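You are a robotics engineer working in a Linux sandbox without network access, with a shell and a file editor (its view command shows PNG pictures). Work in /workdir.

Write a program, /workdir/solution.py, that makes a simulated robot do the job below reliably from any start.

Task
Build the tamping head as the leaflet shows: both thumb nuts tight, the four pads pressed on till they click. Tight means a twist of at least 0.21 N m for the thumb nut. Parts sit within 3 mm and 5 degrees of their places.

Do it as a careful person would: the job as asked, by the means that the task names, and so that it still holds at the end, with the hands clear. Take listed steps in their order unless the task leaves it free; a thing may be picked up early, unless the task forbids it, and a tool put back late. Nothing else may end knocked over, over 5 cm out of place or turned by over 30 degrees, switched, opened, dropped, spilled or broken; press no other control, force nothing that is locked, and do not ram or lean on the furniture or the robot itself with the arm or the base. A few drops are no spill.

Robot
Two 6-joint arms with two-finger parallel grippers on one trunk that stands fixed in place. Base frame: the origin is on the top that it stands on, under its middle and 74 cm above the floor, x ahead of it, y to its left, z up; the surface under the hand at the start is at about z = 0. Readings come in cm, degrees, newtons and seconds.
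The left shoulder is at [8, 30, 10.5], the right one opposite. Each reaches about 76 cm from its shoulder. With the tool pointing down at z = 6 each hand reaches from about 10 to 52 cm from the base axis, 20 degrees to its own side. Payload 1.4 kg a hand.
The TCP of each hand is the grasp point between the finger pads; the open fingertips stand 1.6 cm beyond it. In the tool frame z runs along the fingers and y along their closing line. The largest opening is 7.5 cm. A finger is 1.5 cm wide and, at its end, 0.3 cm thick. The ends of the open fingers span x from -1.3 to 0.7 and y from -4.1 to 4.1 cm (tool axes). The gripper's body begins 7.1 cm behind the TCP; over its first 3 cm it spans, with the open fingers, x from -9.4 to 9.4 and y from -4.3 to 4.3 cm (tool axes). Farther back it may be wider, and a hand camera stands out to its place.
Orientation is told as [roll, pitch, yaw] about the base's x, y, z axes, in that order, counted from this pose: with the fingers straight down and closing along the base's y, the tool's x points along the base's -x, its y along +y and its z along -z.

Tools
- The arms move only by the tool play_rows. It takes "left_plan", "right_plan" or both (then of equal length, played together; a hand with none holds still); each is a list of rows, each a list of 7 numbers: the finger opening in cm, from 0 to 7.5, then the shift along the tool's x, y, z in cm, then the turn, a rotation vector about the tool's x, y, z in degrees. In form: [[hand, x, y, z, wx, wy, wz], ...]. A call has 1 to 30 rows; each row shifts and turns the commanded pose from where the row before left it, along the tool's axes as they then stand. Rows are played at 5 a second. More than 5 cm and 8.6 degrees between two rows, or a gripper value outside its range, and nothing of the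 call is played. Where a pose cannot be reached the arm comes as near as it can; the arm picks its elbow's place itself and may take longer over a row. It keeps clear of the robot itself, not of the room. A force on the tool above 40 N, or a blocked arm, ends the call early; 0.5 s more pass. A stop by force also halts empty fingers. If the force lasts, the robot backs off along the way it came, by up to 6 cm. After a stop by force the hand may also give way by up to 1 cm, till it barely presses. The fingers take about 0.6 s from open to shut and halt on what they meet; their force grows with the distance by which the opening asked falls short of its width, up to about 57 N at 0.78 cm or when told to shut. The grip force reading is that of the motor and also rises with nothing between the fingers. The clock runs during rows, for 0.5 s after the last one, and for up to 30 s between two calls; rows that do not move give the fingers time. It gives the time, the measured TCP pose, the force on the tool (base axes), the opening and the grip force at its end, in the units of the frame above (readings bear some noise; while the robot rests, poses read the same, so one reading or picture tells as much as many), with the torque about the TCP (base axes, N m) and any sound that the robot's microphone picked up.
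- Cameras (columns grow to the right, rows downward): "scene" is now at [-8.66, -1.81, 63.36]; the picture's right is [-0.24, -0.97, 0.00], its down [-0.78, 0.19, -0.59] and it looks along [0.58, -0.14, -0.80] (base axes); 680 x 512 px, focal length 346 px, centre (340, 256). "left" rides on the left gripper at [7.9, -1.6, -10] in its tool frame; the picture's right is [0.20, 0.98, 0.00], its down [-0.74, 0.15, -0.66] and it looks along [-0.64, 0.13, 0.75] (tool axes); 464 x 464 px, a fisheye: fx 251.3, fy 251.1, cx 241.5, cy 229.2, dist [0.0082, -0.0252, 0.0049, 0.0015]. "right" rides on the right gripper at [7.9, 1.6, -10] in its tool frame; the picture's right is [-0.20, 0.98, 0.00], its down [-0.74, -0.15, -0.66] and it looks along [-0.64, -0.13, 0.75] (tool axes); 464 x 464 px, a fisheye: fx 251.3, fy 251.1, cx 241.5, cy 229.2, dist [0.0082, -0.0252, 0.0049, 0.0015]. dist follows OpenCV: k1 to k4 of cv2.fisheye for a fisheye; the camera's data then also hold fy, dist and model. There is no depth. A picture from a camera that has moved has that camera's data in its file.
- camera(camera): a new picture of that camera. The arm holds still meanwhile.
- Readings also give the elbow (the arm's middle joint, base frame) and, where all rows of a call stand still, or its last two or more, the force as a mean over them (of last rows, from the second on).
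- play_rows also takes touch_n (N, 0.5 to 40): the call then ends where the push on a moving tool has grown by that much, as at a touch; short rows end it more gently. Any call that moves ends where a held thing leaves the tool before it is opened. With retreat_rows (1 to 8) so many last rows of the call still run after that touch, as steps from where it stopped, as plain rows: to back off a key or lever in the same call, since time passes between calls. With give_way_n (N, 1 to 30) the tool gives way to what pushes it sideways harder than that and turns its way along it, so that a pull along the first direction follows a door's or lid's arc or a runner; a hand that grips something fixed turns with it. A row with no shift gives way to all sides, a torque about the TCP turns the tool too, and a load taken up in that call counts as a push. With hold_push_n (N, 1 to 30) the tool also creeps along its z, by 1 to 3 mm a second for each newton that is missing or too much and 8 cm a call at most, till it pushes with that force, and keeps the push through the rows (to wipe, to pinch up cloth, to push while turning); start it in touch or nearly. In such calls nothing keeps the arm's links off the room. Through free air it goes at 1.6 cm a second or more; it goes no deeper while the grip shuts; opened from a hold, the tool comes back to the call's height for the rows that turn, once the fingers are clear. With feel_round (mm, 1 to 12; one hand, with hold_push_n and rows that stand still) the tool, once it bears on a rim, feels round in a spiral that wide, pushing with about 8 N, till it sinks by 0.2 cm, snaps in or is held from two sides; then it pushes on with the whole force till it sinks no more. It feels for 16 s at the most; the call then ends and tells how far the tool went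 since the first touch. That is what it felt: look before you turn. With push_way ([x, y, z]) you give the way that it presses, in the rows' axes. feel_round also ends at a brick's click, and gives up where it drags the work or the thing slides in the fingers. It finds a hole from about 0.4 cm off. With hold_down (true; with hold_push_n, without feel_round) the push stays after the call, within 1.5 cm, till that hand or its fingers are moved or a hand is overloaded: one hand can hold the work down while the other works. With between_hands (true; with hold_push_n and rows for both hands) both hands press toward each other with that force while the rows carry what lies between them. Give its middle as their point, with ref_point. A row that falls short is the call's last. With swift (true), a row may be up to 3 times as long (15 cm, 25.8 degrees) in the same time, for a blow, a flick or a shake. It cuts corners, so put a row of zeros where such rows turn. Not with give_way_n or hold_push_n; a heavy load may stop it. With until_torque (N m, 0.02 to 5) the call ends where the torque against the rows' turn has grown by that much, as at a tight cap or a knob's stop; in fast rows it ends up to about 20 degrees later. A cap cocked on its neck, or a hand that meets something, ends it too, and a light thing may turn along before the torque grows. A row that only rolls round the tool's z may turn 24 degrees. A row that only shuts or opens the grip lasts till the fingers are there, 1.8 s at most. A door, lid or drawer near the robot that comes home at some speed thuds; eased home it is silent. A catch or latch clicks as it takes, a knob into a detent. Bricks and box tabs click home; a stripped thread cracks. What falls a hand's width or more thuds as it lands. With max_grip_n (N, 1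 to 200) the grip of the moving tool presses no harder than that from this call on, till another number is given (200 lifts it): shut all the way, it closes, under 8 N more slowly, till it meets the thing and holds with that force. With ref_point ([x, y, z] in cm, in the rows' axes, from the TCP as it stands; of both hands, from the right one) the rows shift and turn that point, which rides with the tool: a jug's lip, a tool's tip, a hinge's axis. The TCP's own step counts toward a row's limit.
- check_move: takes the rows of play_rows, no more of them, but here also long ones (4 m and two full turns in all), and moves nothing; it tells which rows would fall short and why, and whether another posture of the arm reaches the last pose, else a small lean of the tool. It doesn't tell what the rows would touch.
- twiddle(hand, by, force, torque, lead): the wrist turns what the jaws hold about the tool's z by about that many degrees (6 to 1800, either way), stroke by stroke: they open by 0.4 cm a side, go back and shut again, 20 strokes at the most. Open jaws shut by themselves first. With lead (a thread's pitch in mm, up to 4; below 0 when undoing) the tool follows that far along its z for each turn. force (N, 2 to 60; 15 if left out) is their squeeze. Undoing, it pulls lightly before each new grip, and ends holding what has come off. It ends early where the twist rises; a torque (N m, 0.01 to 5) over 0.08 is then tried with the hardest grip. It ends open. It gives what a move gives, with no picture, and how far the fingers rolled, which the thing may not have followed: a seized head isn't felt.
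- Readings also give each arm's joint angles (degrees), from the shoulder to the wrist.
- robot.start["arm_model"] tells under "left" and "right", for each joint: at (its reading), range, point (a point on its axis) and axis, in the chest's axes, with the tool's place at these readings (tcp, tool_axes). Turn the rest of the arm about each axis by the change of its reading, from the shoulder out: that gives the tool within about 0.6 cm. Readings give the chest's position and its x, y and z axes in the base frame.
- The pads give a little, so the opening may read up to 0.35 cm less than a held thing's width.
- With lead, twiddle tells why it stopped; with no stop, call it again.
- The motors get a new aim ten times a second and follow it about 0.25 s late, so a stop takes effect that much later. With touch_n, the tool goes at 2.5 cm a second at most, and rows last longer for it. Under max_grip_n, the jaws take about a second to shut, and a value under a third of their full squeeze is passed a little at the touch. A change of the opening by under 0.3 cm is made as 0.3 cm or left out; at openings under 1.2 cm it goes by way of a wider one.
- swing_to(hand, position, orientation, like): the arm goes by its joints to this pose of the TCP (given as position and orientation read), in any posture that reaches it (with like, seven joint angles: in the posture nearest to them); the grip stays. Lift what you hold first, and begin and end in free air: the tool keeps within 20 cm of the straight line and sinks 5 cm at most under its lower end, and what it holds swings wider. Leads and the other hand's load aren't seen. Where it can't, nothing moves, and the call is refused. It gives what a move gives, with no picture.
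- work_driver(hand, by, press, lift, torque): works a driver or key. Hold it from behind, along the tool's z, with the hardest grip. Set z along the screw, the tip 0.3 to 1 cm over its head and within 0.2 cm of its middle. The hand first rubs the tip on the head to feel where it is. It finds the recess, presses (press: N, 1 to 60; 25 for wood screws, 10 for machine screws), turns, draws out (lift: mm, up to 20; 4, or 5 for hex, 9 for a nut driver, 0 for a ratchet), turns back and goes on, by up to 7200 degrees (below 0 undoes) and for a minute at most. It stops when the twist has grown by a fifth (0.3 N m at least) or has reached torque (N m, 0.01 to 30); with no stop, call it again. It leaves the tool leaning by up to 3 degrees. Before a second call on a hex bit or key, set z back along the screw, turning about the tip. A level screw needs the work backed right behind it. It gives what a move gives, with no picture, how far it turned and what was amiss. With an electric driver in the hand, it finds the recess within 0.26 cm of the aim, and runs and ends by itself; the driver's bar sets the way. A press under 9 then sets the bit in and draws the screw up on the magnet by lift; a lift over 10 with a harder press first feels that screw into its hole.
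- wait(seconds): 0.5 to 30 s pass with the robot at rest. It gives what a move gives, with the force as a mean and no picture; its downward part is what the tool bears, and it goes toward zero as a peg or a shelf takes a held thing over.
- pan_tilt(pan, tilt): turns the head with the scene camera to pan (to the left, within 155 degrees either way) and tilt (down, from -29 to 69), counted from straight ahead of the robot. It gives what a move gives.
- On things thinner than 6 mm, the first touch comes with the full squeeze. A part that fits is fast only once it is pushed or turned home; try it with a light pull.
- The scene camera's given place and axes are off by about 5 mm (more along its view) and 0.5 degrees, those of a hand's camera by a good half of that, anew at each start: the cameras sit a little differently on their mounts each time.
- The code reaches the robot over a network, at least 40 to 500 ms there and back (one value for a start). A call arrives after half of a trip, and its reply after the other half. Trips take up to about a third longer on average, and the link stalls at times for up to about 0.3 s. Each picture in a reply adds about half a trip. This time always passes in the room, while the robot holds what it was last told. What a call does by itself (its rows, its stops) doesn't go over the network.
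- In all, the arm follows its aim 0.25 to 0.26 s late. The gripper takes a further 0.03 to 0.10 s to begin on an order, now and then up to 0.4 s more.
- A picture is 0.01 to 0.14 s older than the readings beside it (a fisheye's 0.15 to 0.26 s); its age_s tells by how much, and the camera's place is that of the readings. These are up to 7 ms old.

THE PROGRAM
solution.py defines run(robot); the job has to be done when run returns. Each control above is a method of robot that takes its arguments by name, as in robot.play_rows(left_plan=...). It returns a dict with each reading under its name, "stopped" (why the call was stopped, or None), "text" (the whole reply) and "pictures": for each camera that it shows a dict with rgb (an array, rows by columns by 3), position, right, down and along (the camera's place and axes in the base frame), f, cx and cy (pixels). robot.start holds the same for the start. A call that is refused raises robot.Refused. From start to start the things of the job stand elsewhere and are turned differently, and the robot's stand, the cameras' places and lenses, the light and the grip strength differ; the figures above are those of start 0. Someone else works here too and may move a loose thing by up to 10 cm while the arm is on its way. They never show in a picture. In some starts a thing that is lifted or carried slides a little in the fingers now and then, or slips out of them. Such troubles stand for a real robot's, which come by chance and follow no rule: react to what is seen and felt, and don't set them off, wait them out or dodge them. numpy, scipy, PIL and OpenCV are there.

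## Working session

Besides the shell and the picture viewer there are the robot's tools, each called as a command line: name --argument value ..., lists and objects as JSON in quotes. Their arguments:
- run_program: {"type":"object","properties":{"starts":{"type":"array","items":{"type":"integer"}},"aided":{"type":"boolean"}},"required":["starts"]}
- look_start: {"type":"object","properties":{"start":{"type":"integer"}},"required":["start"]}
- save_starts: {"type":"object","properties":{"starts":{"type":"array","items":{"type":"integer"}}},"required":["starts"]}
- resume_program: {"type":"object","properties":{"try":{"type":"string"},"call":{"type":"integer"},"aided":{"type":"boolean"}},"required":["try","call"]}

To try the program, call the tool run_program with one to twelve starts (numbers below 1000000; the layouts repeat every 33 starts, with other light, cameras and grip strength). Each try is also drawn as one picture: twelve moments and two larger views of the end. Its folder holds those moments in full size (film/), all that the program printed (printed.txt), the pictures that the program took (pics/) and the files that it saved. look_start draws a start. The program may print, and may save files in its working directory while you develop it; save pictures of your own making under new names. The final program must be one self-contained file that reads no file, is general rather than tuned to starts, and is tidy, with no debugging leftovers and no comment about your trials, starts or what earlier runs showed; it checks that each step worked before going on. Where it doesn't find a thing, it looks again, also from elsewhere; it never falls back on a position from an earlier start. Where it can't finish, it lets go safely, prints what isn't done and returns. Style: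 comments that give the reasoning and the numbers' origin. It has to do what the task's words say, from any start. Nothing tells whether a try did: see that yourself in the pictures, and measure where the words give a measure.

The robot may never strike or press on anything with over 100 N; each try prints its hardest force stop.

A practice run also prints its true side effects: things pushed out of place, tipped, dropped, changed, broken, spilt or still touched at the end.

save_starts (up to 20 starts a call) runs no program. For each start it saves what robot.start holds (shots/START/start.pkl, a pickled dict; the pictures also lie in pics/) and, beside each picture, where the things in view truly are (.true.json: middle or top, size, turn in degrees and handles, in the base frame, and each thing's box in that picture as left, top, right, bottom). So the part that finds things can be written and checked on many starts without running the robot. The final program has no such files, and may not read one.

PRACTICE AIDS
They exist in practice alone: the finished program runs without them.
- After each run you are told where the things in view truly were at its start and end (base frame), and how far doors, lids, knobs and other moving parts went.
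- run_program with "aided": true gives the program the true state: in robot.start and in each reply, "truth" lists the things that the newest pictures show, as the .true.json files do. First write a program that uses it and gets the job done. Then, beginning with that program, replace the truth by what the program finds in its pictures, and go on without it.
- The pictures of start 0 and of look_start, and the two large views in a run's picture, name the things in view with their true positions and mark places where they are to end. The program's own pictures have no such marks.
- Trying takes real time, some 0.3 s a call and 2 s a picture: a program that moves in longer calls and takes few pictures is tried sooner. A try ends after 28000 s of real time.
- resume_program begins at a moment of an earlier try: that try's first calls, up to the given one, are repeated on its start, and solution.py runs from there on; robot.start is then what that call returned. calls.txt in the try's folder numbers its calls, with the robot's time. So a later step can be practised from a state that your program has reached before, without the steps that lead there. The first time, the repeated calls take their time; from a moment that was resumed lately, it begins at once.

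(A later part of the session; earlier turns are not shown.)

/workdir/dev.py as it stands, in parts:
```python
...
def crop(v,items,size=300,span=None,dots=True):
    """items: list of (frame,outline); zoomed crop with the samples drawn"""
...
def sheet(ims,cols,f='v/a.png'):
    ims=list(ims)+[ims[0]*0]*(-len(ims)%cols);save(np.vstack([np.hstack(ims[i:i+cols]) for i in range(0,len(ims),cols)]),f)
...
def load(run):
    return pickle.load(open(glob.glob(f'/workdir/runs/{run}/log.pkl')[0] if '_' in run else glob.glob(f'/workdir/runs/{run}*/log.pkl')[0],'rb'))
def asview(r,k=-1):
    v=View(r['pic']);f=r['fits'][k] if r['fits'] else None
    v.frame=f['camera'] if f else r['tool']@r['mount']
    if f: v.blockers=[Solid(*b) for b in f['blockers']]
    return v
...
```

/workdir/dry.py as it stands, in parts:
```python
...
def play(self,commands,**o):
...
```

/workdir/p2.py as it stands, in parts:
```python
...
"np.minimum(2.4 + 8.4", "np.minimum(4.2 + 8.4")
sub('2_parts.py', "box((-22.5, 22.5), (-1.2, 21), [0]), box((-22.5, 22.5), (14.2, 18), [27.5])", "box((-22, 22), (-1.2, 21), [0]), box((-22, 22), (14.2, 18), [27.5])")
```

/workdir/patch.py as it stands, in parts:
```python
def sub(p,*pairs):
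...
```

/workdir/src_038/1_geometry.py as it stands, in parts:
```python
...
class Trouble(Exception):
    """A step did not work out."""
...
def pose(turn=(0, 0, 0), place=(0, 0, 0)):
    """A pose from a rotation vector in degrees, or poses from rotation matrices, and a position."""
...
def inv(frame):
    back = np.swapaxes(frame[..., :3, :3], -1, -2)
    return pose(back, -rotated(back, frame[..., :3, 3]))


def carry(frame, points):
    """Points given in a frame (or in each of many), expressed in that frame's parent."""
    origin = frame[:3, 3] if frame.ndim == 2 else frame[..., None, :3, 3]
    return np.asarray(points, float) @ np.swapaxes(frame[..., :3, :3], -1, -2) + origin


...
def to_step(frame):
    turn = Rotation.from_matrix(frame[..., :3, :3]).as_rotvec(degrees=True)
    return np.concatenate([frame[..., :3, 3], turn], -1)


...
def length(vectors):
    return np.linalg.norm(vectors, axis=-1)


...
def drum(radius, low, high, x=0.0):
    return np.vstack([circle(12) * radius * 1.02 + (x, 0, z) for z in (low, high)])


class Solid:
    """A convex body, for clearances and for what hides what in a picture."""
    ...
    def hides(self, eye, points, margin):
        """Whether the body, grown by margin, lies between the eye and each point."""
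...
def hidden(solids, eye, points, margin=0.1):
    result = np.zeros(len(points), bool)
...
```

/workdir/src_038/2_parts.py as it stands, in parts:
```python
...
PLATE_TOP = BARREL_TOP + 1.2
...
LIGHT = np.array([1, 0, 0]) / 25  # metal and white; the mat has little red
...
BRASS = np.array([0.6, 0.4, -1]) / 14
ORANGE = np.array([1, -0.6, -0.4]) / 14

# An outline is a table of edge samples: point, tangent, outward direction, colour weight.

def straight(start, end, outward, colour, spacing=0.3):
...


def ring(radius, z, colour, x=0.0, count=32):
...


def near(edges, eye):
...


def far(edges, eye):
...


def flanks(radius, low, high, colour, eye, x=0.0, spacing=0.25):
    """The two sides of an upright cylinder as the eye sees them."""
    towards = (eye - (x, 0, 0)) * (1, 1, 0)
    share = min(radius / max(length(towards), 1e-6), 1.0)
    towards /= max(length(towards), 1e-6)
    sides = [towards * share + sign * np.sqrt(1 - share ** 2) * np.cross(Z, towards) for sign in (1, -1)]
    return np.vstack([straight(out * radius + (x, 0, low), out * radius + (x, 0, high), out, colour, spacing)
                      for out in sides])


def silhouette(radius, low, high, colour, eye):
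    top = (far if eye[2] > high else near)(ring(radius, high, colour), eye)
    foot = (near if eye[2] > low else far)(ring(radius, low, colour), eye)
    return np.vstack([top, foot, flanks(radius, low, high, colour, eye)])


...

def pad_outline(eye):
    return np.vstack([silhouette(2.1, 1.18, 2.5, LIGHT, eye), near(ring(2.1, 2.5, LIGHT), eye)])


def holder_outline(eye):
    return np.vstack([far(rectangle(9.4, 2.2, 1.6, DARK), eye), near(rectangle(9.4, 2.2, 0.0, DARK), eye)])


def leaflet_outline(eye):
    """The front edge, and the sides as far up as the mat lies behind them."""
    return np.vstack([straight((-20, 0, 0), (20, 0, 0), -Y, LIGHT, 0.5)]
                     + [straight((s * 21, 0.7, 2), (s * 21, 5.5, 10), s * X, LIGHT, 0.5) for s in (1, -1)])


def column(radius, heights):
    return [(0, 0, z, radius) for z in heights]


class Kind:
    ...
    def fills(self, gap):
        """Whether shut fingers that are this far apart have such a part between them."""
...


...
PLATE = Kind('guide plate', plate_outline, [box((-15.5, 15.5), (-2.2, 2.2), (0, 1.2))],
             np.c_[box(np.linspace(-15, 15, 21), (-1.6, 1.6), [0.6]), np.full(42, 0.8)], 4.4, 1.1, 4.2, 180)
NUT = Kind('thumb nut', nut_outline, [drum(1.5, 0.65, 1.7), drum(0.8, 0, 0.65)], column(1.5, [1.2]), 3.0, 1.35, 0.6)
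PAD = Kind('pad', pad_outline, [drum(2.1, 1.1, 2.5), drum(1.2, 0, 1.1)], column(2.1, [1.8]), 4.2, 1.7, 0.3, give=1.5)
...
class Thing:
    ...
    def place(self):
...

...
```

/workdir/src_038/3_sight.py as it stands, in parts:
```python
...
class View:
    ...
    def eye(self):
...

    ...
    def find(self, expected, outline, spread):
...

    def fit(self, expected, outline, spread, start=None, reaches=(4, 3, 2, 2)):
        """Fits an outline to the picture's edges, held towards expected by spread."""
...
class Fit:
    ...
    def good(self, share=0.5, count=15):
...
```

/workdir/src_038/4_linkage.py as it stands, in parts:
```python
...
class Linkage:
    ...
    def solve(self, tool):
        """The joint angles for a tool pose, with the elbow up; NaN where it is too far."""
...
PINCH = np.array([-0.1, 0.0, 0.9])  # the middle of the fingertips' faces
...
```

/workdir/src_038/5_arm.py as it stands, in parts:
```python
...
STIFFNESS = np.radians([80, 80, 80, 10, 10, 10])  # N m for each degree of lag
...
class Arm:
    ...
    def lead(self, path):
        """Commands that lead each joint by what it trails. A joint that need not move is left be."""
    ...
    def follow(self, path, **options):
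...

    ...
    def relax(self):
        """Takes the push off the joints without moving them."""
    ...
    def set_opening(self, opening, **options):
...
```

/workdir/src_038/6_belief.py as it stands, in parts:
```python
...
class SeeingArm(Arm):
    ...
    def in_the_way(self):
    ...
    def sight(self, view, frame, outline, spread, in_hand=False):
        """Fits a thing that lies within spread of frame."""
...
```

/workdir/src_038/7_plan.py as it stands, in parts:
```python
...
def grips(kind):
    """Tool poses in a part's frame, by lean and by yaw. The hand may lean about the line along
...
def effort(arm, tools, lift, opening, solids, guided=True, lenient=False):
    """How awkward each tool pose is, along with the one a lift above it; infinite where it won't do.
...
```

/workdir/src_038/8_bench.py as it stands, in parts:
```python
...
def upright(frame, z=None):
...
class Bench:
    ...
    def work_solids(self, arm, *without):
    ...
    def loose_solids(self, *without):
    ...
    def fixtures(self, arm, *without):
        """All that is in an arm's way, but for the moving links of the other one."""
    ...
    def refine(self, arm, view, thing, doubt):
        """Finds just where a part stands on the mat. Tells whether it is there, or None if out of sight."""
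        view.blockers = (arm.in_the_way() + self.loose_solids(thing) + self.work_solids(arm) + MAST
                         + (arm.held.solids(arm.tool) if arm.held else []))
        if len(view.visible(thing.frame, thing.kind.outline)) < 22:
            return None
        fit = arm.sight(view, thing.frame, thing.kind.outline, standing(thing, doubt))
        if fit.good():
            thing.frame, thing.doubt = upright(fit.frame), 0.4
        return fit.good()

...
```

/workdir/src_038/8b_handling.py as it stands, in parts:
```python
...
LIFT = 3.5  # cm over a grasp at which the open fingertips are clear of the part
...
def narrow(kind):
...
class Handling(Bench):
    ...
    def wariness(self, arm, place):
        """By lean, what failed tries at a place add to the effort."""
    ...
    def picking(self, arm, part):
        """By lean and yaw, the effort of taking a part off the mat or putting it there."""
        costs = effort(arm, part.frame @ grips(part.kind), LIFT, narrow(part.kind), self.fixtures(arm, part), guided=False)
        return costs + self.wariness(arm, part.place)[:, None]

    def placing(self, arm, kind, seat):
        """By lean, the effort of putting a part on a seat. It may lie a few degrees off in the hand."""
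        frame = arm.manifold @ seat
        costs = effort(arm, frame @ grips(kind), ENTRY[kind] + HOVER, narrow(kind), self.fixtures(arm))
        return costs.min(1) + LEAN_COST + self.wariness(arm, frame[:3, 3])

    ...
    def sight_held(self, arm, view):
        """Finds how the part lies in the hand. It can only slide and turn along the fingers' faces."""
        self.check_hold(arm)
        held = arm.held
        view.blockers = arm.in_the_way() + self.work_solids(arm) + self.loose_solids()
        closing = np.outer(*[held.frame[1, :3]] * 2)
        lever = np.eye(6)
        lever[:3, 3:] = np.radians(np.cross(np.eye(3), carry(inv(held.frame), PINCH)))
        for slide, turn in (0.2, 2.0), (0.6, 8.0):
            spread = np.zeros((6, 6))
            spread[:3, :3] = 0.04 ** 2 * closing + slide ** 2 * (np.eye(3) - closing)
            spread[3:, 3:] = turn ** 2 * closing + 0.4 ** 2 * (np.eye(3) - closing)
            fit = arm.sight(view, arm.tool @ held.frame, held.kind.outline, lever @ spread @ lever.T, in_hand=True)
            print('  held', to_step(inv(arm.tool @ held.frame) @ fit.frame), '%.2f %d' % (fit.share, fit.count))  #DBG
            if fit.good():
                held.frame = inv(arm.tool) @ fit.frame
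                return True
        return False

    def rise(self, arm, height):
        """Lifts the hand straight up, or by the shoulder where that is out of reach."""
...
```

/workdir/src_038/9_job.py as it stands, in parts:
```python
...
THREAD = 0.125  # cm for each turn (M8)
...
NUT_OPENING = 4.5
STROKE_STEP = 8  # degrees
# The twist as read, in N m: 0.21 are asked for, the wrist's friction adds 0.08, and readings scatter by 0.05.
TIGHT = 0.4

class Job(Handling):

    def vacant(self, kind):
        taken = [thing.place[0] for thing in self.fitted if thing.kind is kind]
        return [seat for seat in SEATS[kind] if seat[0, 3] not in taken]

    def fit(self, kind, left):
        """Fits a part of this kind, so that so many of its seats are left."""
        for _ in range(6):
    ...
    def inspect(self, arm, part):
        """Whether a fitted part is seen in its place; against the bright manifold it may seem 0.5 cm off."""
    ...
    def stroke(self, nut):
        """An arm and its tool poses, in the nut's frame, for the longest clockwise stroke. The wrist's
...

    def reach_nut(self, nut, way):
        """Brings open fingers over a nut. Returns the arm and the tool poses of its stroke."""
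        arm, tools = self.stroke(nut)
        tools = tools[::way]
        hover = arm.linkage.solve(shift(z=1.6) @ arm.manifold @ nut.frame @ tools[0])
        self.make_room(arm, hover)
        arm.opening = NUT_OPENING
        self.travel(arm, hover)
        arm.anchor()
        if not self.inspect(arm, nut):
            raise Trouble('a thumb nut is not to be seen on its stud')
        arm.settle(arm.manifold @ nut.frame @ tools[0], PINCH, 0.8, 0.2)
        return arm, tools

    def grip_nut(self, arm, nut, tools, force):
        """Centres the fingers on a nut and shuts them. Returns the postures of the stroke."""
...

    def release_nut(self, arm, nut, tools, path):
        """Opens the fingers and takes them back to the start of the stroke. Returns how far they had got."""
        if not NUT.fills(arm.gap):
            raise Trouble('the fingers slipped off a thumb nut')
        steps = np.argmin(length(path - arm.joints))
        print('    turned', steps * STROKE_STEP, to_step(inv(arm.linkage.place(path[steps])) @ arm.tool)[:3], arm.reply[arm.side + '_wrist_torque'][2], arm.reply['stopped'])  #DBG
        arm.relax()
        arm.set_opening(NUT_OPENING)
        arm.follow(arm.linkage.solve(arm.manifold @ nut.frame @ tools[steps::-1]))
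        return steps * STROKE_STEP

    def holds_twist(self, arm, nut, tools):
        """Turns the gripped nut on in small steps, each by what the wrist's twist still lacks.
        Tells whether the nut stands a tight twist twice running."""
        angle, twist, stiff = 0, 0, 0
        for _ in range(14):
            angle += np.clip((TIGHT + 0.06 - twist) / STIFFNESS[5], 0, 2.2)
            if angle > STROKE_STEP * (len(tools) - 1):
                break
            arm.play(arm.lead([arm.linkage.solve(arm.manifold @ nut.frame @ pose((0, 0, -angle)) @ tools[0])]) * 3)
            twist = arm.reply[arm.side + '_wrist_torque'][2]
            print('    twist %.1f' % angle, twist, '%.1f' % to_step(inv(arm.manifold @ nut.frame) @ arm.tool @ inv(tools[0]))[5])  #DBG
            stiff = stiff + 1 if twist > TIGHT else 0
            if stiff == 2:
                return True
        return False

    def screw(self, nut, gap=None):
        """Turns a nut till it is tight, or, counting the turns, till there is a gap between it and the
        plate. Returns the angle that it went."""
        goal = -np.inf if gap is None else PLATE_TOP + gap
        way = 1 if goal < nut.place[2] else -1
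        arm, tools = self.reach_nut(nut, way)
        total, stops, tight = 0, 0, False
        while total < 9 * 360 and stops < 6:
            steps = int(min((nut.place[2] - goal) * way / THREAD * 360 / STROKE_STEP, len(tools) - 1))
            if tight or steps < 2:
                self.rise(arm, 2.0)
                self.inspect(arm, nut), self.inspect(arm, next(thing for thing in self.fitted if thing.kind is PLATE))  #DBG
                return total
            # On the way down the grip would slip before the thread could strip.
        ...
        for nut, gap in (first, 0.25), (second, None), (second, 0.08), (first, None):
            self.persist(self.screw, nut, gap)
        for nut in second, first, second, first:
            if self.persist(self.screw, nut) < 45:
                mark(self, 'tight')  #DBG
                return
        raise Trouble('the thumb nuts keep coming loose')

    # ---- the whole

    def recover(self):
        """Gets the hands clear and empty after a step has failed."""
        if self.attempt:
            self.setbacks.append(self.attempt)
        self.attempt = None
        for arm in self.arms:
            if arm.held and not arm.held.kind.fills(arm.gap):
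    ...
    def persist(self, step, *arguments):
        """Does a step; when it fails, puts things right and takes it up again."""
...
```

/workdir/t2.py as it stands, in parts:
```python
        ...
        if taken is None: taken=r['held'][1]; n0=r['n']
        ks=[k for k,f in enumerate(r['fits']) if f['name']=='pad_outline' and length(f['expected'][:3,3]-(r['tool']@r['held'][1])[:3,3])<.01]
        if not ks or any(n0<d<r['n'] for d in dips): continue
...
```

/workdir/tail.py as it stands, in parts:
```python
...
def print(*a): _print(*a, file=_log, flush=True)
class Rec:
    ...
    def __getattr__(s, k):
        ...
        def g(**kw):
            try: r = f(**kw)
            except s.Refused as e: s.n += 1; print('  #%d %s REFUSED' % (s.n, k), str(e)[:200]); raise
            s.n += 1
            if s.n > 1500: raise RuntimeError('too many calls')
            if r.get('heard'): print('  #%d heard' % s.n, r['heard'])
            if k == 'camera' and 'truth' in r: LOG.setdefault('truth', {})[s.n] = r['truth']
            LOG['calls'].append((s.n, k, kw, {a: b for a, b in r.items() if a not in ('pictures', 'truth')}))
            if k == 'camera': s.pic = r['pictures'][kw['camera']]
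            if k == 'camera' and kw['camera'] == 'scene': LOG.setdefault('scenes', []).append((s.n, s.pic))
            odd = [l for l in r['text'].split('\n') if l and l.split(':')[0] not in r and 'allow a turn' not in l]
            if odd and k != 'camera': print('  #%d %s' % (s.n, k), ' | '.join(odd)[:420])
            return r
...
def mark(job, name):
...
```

```bash
cd /workdir && cat patch.py && cat > p1.py <<'EOF'
from patch import sub
sub('2_parts.py',
 "ORANGE = np.array([1, -0.6, -0.4]) / 14\n",
 "ORANGE = np.array([1, -0.6, -0.4]) / 14\nUNGREEN = np.array([1, -1, 0]) / 14  # grey, which in the shade is no lighter than the mat\n",
 ("def pad_outline(eye):", "def holder_outline"),
'''def pad_outline(eye):
    """From above its rim shows; from the side, the two grooves round it and the hub under it."""
    slope = np.degrees(np.arctan2(eye[2] - 1.8, length(eye[:2]) - 2.1))
    edges = [far(ring(2.1, 2.5, LIGHT + UNGREEN), eye), near(ring(2.1, 1.18, LIGHT + UNGREEN), eye)]
    if slope > 15:
        edges.append(flanks(2.1, 1.18, 2.5, LIGHT + UNGREEN, eye))
    if slope < 40:
        edges += [stripe(2.1, z, z + 0.27, -1.5 * LIGHT, eye) for z in (1.42, 1.92)]
    else:
        edges.append(near(ring(2.1, 2.48, LIGHT), eye))
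    if slope < 25:
        hub = np.vstack([near(ring(1.15, 0, 2 * UNGREEN, count=20), eye), flanks(1.15, 0, 1.1, 2 * UNGREEN, eye, 0.15)])
        edges.append(hub[~Solid(drum(2.1, 1.18, 2.5)).hides(eye, hub[:, :3], 0)])
    return np.vstack(edges)


''',
 ("def flanks(", "def silhouette"),
'''def flanks(radius, low, high, colour, eye, spacing=0.25):
    """The two sides of an upright cylinder as the eye sees them."""
    away = max(length(eye[:2]), 1e-6)
    towards, share = eye * (1, 1, 0) / away, min(radius / away, 1.0)
    sides = [towards * share + sign * np.sqrt(1 - share ** 2) * np.cross(Z, towards) for sign in (1, -1)]
    return np.vstack([straight(out * radius + low * Z, out * radius + high * Z, out, colour, spacing) for out in sides])


def stripe(radius, low, high, colour, eye):
    """Both edges of a stripe round an upright cylinder, where it faces the eye."""
    edges = [near(ring(radius, z, colour, count=24), eye / 2) for z in (low, high)]
    edges[0][:, 6:9], edges[1][:, 6:9] = -Z, Z
    return np.vstack(edges)


''')
sub('8b_handling.py',
 ("        held = arm.held\n        view.blockers", "            fit = arm.sight(view, arm.tool @ held.frame"),
'''        held = arm.held
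        view.blockers = arm.in_the_way() + self.work_solids(arm) + self.loose_solids()
        closing, falling = np.outer(*[held.frame[1, :3]] * 2), np.outer(*[(arm.tool @ held.frame)[2, :3]] * 2)
        lever = np.eye(6)
        lever[:3, 3:] = np.radians(np.cross(np.eye(3), carry(inv(held.frame), PINCH)))
        # The picture of a squat part hardly tells a tilt from a shift, and its weight can only draw it straight down.
        sway = 0.35 if held.kind in (NUT, PAD) else 1.0
        for slide, turn in (0.2, 2.0), (0.6, 8.0):
            spread = np.zeros((6, 6))
            spread[:3, :3] = 0.04 ** 2 * closing + slide ** 2 * (sway ** 2 * (np.eye(3) - closing) + (1 - sway ** 2) * falling)
            spread[3:, 3:] = (sway * turn) ** 2 * closing + 0.4 ** 2 * (np.eye(3) - closing)
''',
 ("        costs = effort(arm, part.frame @ grips(part.kind), LIFT", "    def placing"),
'''        tools, solids = part.frame @ grips(part.kind), self.fixtures(arm, part)
        costs = effort(arm, tools, LIFT, narrow(part.kind), solids, guided=False)
        will_do = costs < np.inf
        eyes = (tools[will_do] @ arm.mount)[:, :3, 3] + LIFT * Z
        costs[will_do] += 6 * hidden(solids, carry(part.frame, part.kind.grip * Z), eyes, 0.6)
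        return costs + self.wariness(arm, part.place)[:, None]

''')
sub('9_job.py',
 ("# The twist as read", "class Job"),
'''# The twist as read, in N m: 0.21 are asked for, and the wrist's friction adds 0.08. A weak grip may slip
# before TIGHT is reached; then FIRM has to do.
TIGHT = 0.36
FIRM = 0.31


''',
 "    def reach_nut(self, nut, way):", "    def reach_nut(self, nut):",
 "        tools = tools[::way]\n", "",
 ("    def release_nut(", "    # ---- the whole"),
'''    def release_nut(self, arm, nut, tools, path):
        """Opens the fingers and takes them back to the start of the stroke. Returns how far they had got."""
        steps = np.argmin(length(path - arm.joints))
        print('    turned', steps * STROKE_STEP, to_step(inv(arm.linkage.place(path[steps])) @ arm.tool)[:3], arm.reply[arm.side + '_wrist_torque'][2], arm.reply['stopped'])  #DBG
        nut.frame[2, 3] = max(nut.place[2] - THREAD * steps * STROKE_STEP / 360, PLATE_TOP)
        if not NUT.fills(arm.gap):
            raise Trouble('the fingers slipped off a thumb nut')
        arm.relax()
        arm.set_opening(NUT_OPENING)
        arm.follow(arm.linkage.solve(arm.manifold @ nut.frame @ tools[steps::-1]))
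        return steps * STROKE_STEP

    def twist_on(self, arm, nut, tools):
        """Turns the gripped nut on in small steps, each by what the wrist's twist still lacks. Returns the
        twist that it stands, as a mean of four readings, since they scatter by 0.04 N m."""
        angle, twists = 0, [0, 0, 0]
        while len(twists) < 19 and np.mean(twists[-4:]) <= TIGHT and angle < STROKE_STEP * (len(tools) - 2):
            angle += np.clip((TIGHT + 0.1 - twists[-1]) / STIFFNESS[5], 0, 2.2)
            arm.play(arm.lead([arm.linkage.solve(arm.manifold @ nut.frame @ pose((0, 0, -angle)) @ tools[0])]) * 3)
            twists.append(arm.reply[arm.side + '_wrist_torque'][2])
        print('    twist %.1f' % angle, np.array(twists[3:]), '%.1f' % to_step(inv(arm.manifold @ nut.frame) @ arm.tool @ inv(tools[0]))[5], arm.reply[arm.side + '_gripper_force'])  #DBG
        return np.mean(twists[-4:])

    def screw(self, nut, gap=-np.inf):
        """Turns a nut down till it is tight or, counting the turns, till a gap is left between it and the
        plate. Returns the angle that it went."""
        arm, tools = self.reach_nut(nut)
        total, stops, tight = 0, 0, False
        while total < 9 * 360 and stops < 6:
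            steps = int(min((nut.place[2] - PLATE_TOP - gap) / THREAD * 360 / STROKE_STEP, len(tools) - 1))
            if tight or steps < 2:
                self.rise(arm, 2.0)
                self.inspect(arm, nut), self.inspect(arm, next(thing for thing in self.fitted if thing.kind is PLATE))  #DBG
                return total
            # This grip slips before the thread could strip.
            path = self.grip_nut(arm, nut, tools[:steps + 1], 35)
            free = arm.play(arm.lead(path[1:]), until_torque=0.25)
            angle = self.release_nut(arm, nut, tools, path)
            stops += not free or angle == 0
            if not free:
                path = self.grip_nut(arm, nut, tools, 200)
                tight = self.twist_on(arm, nut, tools) > (TIGHT if stops < 3 else FIRM)
                angle += self.release_nut(arm, nut, tools, path)
            total += angle
            if tight:
                nut.frame[2, 3] = PLATE_TOP
        raise Trouble('a thumb nut does not get tight')

    def fasten(self):
        """The studs stand outside the barrels, so a nut that is run home alone levers the plate's other
        end up. So the first nut stops just short; then they are tightened in turn, till one no longer gives."""
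        first, second = (thing for thing in self.fitted if thing.kind is NUT)
        self.persist(self.screw, first, 0.04)
        for number, nut in enumerate([second, first] * 3):
            if self.persist(self.screw, nut) < 45 and number > 1:
                mark(self, 'tight')  #DBG
                return
        raise Trouble('the thumb nuts keep coming loose')

''')
EOF
python3 p1.py && sed -i 's/s.n > 1500/s.n > 2200/' tail.py && grep -n "flanks(" src/*.py && cat build.sh e0.py dry.py why.py
```

```text
def sub(p,*pairs):
    p='/workdir/src/'+p;s=open(p).read()
    for a,b in zip(pairs[::2],pairs[1::2]):
        if isinstance(a,tuple):
            i=s.index(a[0]);j=s.index(a[1],i+1) if a[1] else len(s);s=s[:i]+b+s[j:]
        else:
            assert s.count(a)==1,(p,s.count(a),a);s=s.replace(a,b)
    open(p,'w').write(s)
src/2_parts.py:48:def flanks(radius, low, high, colour, eye, spacing=0.25):
src/2_parts.py:66:    return np.vstack([top, foot, flanks(radius, low, high, colour, eye)])
src/2_parts.py:118:        edges.append(flanks(2.1, 1.18, 2.5, LIGHT + UNGREEN, eye))
src/2_parts.py:124:        hub = np.vstack([near(ring(1.15, 0, 2 * UNGREEN, count=20), eye), flanks(1.15, 0, 1.1, 2 * UNGREEN, eye, 0.15)])
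#!/bin/bash
# build.sh -> final solution.py ; build.sh exp.py -> with the dev harness and an experiment
cd /workdir
if [ -n "$1" ]; then cat src/[0-9]*.py tail.py "$@" > solution.py; else cat src/[0-9]*.py | grep -v '#DBG$' > solution.py; fi
python -m py_compile solution.py

"""dry run of the planner on true layouts with a perfect robot: python dry.py 0 1 2"""
from dev import *
import sys,traceback
import dev
G=vars(dev)
G.update(BAND=np.zeros(6),BAND_GROWTH=0,SAG=np.zeros(6),SLACK=np.zeros(6),mark=lambda *a:0,traceback=traceback)
for k in PARTS: k.weight=0
OUT=[];G['print']=lambda *a:OUT.append(' '.join(str(x) for x in a))
FURN=pickle.load(open('furn2.pkl','rb'))
def play(self,commands,**o):
    job=self.job;path=[self.command]
    for c in commands: path+=list(np.linspace(path[-1],np.clip(c,*self.linkage.limits),int(abs(c-path[-1]).max()/2)+2)[1:])
    job.rows+=len(commands);self.command=self.reading=path[-1]
    self.gap=self.opening or (self.held.kind.width if self.held else job.target.width)-.12
    J=np.array(path)+self.errors[:6];ign=job.part if not self.held else None
    if self.opening>0 or self.held:
        solids=[so for t in job.loose if t is not job.part for so in t.solids()]+ROBOT+[so for t in job.furniture for so in t.solids()]+arm_solids(job.other(self),job.other(self).joints)
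        g=clearance(self.balls(J,self.gap,self.held),solids,-9).min()
        if g<-.05: OUT.append('HIT %.2f %s'%(g,[f.name for f in traceback.extract_stack()[-7:-1]]))
    self.clicked=True;self.reply={'text':'click','stopped':None,self.side+'_wrist_torque':[0,0,.5],self.side+'_contact_force':0};job.robot.n+=1;return 'until_torque' not in o
Arm.play=play;Arm.anchor=lambda s:0
Arm.steady=lambda s,c,free=True,**o:s.play(c)
SeeingArm.look=lambda s:None;SeeingArm.sight_fingers=lambda s,v:True
Bench.sight_work=lambda s,a,v:a.manifold;Bench.refine=lambda *a:True;Bench.look_around=lambda *a:[]
Handling.sight_held=lambda *a:True;Handling.aim=lambda s,a:a.manifold;Job.inspect=lambda *a:True
_pick=Handling.pick
def pick(s,a,p,l): s.target=p.kind;s.part=p;return _pick(s,a,p,l)
Handling.pick=pick
def survey(s):
    for a in s.arms: s.park(a,None)
    if s.arms[0].manifold is not None: return
    T,F=FURN[s.s];K={k.name:k for k in CUES};s.furniture=[Thing(K[k],f) for k,f in F];T=[Thing(K[k],f) for k,f in T]
    for a in s.arms: a.manifold=[t for t in T if t.kind is MANIFOLD][0].frame
    s.loose=[t for t in T if t.kind is not MANIFOLD]
Bench.survey=survey
def go(s,seed=0):
    OUT.clear();r=Fake();r.start=S(s);r.n=0;job=Job(r);job.s=s;job.rows=0;job.part=None;t=time.time();rng=np.random.default_rng(s+100*seed)
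    for a in job.arms: a.job=job;a.errors[:6]=rng.normal(0,[.35,.4,.4,2.2,1.2,2.5]);a.linkage=a.stated.moved(a.footing(a.errors))
    end='ok'
    try:
        job.persist(job.get_ready)
        for kind in (BARREL,ROD,PLATE,NUT): job.fit_all(kind)
        job.target=NUT
        for n in job.fitted[-2:]:
            n.frame[2,3]=PLATE_TOP;job.persist(job.screw,n)
        job.fit_all(PAD)
        job.withdraw()
    except Trouble as e: end='FAIL '+str(e)
    open('v/dry%d.txt'%s,'w').write('\n'.join(OUT))
    pl=[l.split() for l in OUT if l.startswith('plan')];co=[float([x for x in l if x[0].isdigit()][0]) for l in pl]
    sys.stdout.write('%d %s plans %d max %.0f strokes %s rows %d %.0fs %s\n'%(s,end,len(pl),max(co+[0]),[l.split()[3] for l in OUT if l.startswith('stroke')],job.rows,time.time()-t,list(dict.fromkeys(l[:55].split(' ~')[0] for l in OUT if l.startswith(('HIT','Trying'))))[:3]));sys.stdout.flush()
    return job
if __name__=='__main__':
    for s in sys.argv[1:]: go(*map(int,s.split(':')))
from dev import *
def why(job,arm,part,least=50):
    kind=part.kind;T=part.frame@grips(kind)
    names=[];sol=[]
    for t in job.loose:
        if t is not part: names+=[t.kind.name[-4:]+str(t.place[:2].round())]*len(t.kind.solids);sol+=t.solids()
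    for t in job.furniture: names+=[t.kind.name[:6]+str(i) for i in range(len(t.kind.solids))];sol+=t.solids()
    w=job.work_solids(arm);names+=['work']*len(w);sol+=w
    for i,lean in enumerate(LEANS):
        if lean<least: continue
        J=np.stack([arm.linkage.solve(T[i]),arm.linkage.above(T[i],LIFT)]);lee=arm.linkage.leeway(J-arm.errors[:6]).min(0)
        for k in np.flatnonzero(lee>0):
            b=arm.balls(J[:,k],narrow(kind));g=[clearance(b,[s],-9).min() for s in sol];m=np.argmin(g)
            if g[m]<-.7: continue
            d=sol[m].distance(b[0])-b[1];w=np.unravel_index(d.argmin(),d.shape)
            low=(b[0][...,2]-b[1])[0];print('   lean',lean,'yaw',k*10,'lee %.1f'%lee[k],names[m],'%.2f'%g[m],'ball',w[0],w[1]-len(b[1]),b[0][w],b[1][w[1]],'low %.2f'%(low.min()),J[0,k].round())
if __name__=='__main__':
  for f,m in('036_start13','trouble247'),('036_start15','trouble151'):
    job=offline(f,m);arm=job.arms[0]
    for p in job.loose:
        r=length((p.place-arm.linkage.points[0])[:2])
        if r>68 and p.place[1]>0: print(' ',p.kind.name,p.place,'r %.1f'%r);why(job,arm,p)
```

```bash
cd /workdir && ls runs | tail -30 | tr '\n' ' '; cat > t.py <<'EOF'
from dev import *
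R=[];ims=[]
for run in ('038_start22','038_start13','038_start14','038_start9','038_start5'):
    L=load(run)
    for r in L['views']:
        T=L['truth'].get(r['n'],[])
        for k,f in enumerate(r['fits']):
            if f['name']!='pad_outline' or f['expected'][2,3]>1: continue
            if r['held'] and r['held'][0]=='pad' and length(f['expected'][:3,3]-(r['tool']@r['held'][1])[:3,3])<.5: continue
            v=asview(r,k);e=carry(inv(f['expected']),v.eye);sl=np.degrees(np.arctan2(e[2]-1.8,length(e[:2])-2.1))
            if sl>30 and np.random.rand()<.8: continue
            g=v.find(f['expected'],pad_outline,f['spread'])
            there=any('pad' in t['name'] and length(np.array(t['centre'][:2])-f['expected'][:2,3])<2 for t in T)
            R.append((sl,there,f['share'],g.share,g.count,length(e)))
            if there and g.share<.55: ims.append(crop(v,[(g.frame,pad_outline)],200));print(run,r['n'],np.array(R[-1]))
R=np.array(R)
for a,b in (-20,10),(10,15),(15,25),(25,40),(40,90):
    for t in 1,0:
        m=(R[:,0]>a)&(R[:,0]<=b)&(R[:,1]==t)
        if m.any(): print(a,b,t,m.sum(),'old',np.percentile(R[m,2],[0,10,50,100]),'new',np.percentile(R[m,3],[0,10,50,100]))
if ims: sheet(ims[:24],6)
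EOF
python3 t.py
```

```text
032_start5 032_start7 033_start2 034_start2 035_start2 036_start1 036_start13 036_start14 036_start15 036_start17 036_start2 036_start24 036_start28 036_start3 036_start5 036_start8 036_start9 037_start1 038_start0 038_start1 038_start13 038_start14 038_start17 038_start20 038_start22 038_start29 038_start3 038_start5 038_start7 038_start9 038_start22 1169 [ 3.77  1.    0.35  0.42 37.   14.13]
038_start22 1179 [ 2.59  1.    0.21  0.44 41.   13.97]
038_start22 1189 [ 3.68  1.    0.37  0.39 35.   14.1 ]
038_start22 1197 [ 8.33  1.    0.55  0.52 45.   14.18]
038_start22 1199 [ 4.3   1.    0.25  0.47 42.   14.  ]
038_start22 1209 [ 6.03  1.    0.36  0.42 37.   14.13]
038_start22 1219 [ 4.81  1.    0.36  0.39 35.   14.11]
038_start22 1237 [ 4.59  1.    0.27  0.4  36.   14.08]
038_start13 303 [26.07  1.    0.98  0.55 47.   34.73]
038_start13 478 [36.01  1.    1.    0.52 43.   31.41]
-20 10 1 9 old [0.21 0.24 0.36 0.55] new [0.39 0.39 0.42 0.55]
10 15 1 5 old [0.54 0.54 0.57 0.61] new [0.58 0.59 0.63 0.68]
15 25 1 3 old [0.54 0.54 0.55 1.  ] new [0.58 0.59 0.67 0.67]
25 40 1 12 old [0.62 0.66 0.94 1.  ] new [0.52 0.55 0.69 0.81]
40 90 1 15 old [0.88 0.89 0.95 1.  ] new [0.89 0.93 0.95 1.  ]
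```

View /workdir/v/a.png

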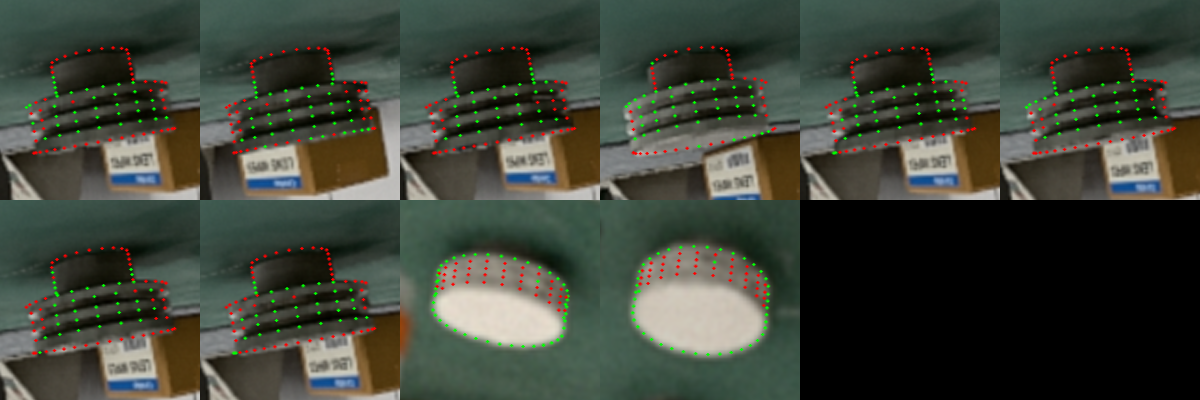

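```bash
cd /workdir && cat > p1.py <<'EOF'
from patch import sub
sub('2_parts.py',
 ("def pad_outline(eye):", "def holder_outline"),
'''def pad_outline(eye):
    """From above its rim shows; from close beside it, the two grooves round it and the hub under it."""
    slope = np.degrees(np.arctan2(eye[2] - 1.8, length(eye[:2]) - 2.1))
    edges = [near(ring(2.1, 1.18, LIGHT + UNGREEN), eye)]
    hub = [flanks(1.15, 0, 1.1, 2 * UNGREEN, eye, 0.15)]
    if slope > 10:
        edges.append(far(ring(2.1, 2.5, LIGHT + UNGREEN), eye))
        hub.append(near(ring(1.15, 0, 2 * UNGREEN, count=20), eye))
    if slope > 15:
        edges.append(flanks(2.1, 1.18, 2.5, LIGHT + UNGREEN, eye))
    if slope < 40 and length(eye) < 20:
        edges += [stripe(2.1, z, z + 0.27, -1.5 * LIGHT, eye) for z in (1.42, 1.92)]
    else:
        edges.append(near(ring(2.1, 2.48, LIGHT), eye))
    if slope < 25:
        edges += [table[~Solid(drum(2.1, 1.18, 2.5)).hides(eye, table[:, :3], 0)] for table in hub]
    return np.vstack(edges)


''')
EOF
python3 p1.py && python3 t.py && timeout 500 python3 dry.py 14 13 3
```

```text
038_start22 1179 [ 2.59  1.    0.21  0.52 34.   13.97]
038_start22 1209 [ 6.03  1.    0.36  0.53 33.   14.13]
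038_start22 1219 [ 4.81  1.    0.36  0.55 34.   14.11]
038_start22 1237 [ 4.59  1.    0.27  0.52 32.   14.08]
-20 10 1 9 old [0.21 0.24 0.36 0.55] new [0.52 0.52 0.56 0.66]
10 15 1 5 old [0.54 0.54 0.57 0.61] new [0.58 0.59 0.63 0.68]
15 25 1 3 old [0.54 0.54 0.55 1.  ] new [0.58 0.59 0.67 0.96]
25 40 1 10 old [0.62 0.64 0.92 0.98] new [0.74 0.78 0.94 1.  ]
40 90 1 14 old [0.88 0.92 0.95 1.  ] new [0.89 0.93 0.96 1.  ]Traceback (most recent call last):
  File "/workdir/dry.py", line 54, in <module>
    for s in sys.argv[1:]: go(*map(int,s.split(':')))
                           ~~^^^^^^^^^^^^^^^^^^^^^^^^
  File "/workdir/dry.py", line 45, in go
    n.frame[2,3]=PLATE_TOP;job.persist(job.screw,n)
                           ~~~~~~~~~~~^^^^^^^^^^^^^
  File "/workdir/src/9_job.py", line 240, in persist
    result, self.attempt = step(*arguments), None
                           ~~~~^^^^^^^^^^^^
  File "/workdir/src/9_job.py", line 193, in screw
    tight = self.twist_on(arm, nut, tools) > (TIGHT if stops < 3 else FIRM)
            ~~~~~~~~~~~~~^^^^^^^^^^^^^^^^^
  File "/workdir/src/9_job.py", line 172, in twist_on
    print('    twist %.1f' % angle, np.array(twists[3:]), '%.1f' % to_step(inv(arm.manifold @ nut.frame) @ arm.tool @ inv(tools[0]))[5], arm.reply[arm.side + '_gripper_force'])  #DBG
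                                                                                                                                         ~~~~~~~~~^^^^^^^^^^^^^^^^^^^^^^^^^^^^^
KeyError: 'right_gripper_force'
```

```bash
cd /workdir && sed -i "s/self.side+'_contact_force':0}/self.side+'_contact_force':0,self.side+'_gripper_force':0}/" dry.py && python3 - <<'EOF'
from patch import sub
sub('8_bench.py',"""        if fit.good():
            thing.frame, thing.doubt = upright(fit.frame), 0.4
        return fit.good()""","""        if fit.good(0.45):
            thing.frame, thing.doubt = upright(fit.frame), 0.4
        return fit.good(0.45)""")
EOF
(timeout 500 python3 dry.py 14 3 & timeout 500 python3 dry.py 13 22; wait); ./build.sh e0.py; cp -r src src_039
```

```text
13 ok plans 16 max 8 strokes ['184', '136'] rows 2717 76s []
14 ok plans 18 max 11 strokes ['216', '136'] rows 2960 81s ["HIT -0.60 ['persist', 'fit', 'set_down', 'glide', 'foll", "HIT -0.60 ['fit_all', 'persist', 'fit', 'set_down', 'le", "HIT -0.60 ['set_down', 'let_go', 'rise', 'glide', 'foll"]
3 ok plans 15 max 7 strokes ['216', '152'] rows 2749 54s ["HIT -0.21 ['pick', 'pick', 'rise', 'glide', 'follow', '", "HIT -0.21 ['fit', 'join', 'bring', 'travel', 'follow', "]
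22 FAIL no thumb nut is to be seen plans 11 max 9 strokes [] rows 7910 68s ['Trying again, as no thumb nut is to be seen.']
```

```bash
cd /workdir && grep -n -B8 -m1 "HIT" v/dry14.txt | cut -c1-170; grep -n -B4 -m1 "HIT" v/dry3.txt | cut -c1-170; sed -n 1,200p src/4_linkage.py | grep -n "PINCH\|def hand_balls" ; awk '/def finger_solids/,0' src/4_linkage.py
```

```text
36-  sink [ 0.   -0.    2.25 -0.   -0.    0.  ]
37-  sink [ 0.   -0.    1.07 -0.01 -0.02  0.  ]
38-  sink [ 0.   -0.   -0.13 -0.   -0.    0.  ]
39-plan piston rod 9.7 left [76.6 28.3] 67 [46. 38.  0.]
40-  picked [ 0.  0.  0.  0.  0. -0.] 1.08 133
41-  down [ 0.   0.   0.5 -0.  -0.  -0. ] 0.0
42-  down [ 0.   0.  -0.3 -0.  -0.  -0. ] 0.0
43-  down [ 0.   0.  -1.1 -0.  -0.  -0. ] 0.0
44:HIT -0.60 ['persist', 'fit', 'set_down', 'glide', 'follow', '<lambda>']
69-  picked [ 0.01  0.    0.01 -0.01  0.03  0.  ] 4.08 231
70-  dip [0. 0.] [0.01 0.01] z -0.90 press 0.00 [-0.67 -0.93 -0.  ] 235
71-plan pad 6.7 left [ 12.8 -22.4] 30 -9.0
72-  picked [-0. -0.  0.  0.  0. -0.] 4.08 244
73:HIT -0.21 ['pick', 'pick', 'rise', 'glide', 'follow', '<lambda>']
118:PINCH = np.array([-0.1, 0.0, 0.9])  # the middle of the fingertips' faces
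128:def hand_balls(opening, eye):
def finger_solids(opening):
    return [Solid([(x, side * (opening / 2 + y), z) for z, back, thick in rows
                   for x in (back, FINGER_FRONT) for y in (0, thick)])
            for side in (1, -1) for rows in (FINGER[:4] + np.outer([1, 0, 0, 0], (0.2, 0, 0)), FINGER[3:])]


def hand_balls(opening, eye):
    """The hand as balls (x, y, z, radius) in the tool's frame. Each finger widens into its carriage."""
    rows = [*FINGER[:6], (-4.4, -6.4, 2.1), (-6.0, -9.0, 2.5), (-7.3, -9.7, 2.7)]
    fingers = [(x, side * (opening + thick) / 2, z, thick / 2 + 0.05) for z, back, thick in rows for side in (1, -1)
               for x in np.linspace(back + thick / 2, FINGER_FRONT - thick / 4, 2 + int(-back / max(thick, 0.8)))]
    rails = np.c_[box((-7.6, -5.1, -2.6, -0.1), (-2.5, 0, 2.5), [-8.8]), np.full(12, 2.0)]
    motor = [(-4.4, 0, z, 3.5) for z in (-12.0, -15.0, -17.5)]
    camera = [(*eye + (0.5, 0, -0.9), 1.6), (2.2, eye[1] / 3, -11.5, 1.0), (5.2, eye[1] * 2 / 3, -11.3, 1.0)]
    return np.vstack([fingers, rails, motor, camera])


# The upper arm, the forearm and the wrist as balls: after which joint, how far on to the next, radius.
LIMBS = [(1, 0.5, 5), (1, 0.75, 5), (1, 1, 6), (2, 0.25, 5), (2, 0.5, 4.5), (2, 0.75, 4.5), (2, 1, 4.5), (3, 1, 3.5)]
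ARM_BALLS = len(LIMBS) + 1


def arm_balls(linkage, joints):
    """The limbs, and the motor that stands out from the wrist."""
    points, axes = linkage.hinges(joints)
    centres = [points[..., i, :] * (1 - share) + points[..., i + 1, :] * share for i, share, _ in LIMBS]
    outward = np.sign((linkage.points[4] - linkage.wrist) @ linkage.axes[4])
    centres.append(points[..., 4, :] + 2.3 * outward * axes[..., 4, :])
    return np.stack(centres, -2), np.r_[np.array(LIMBS)[:, 2], 3.7]
```

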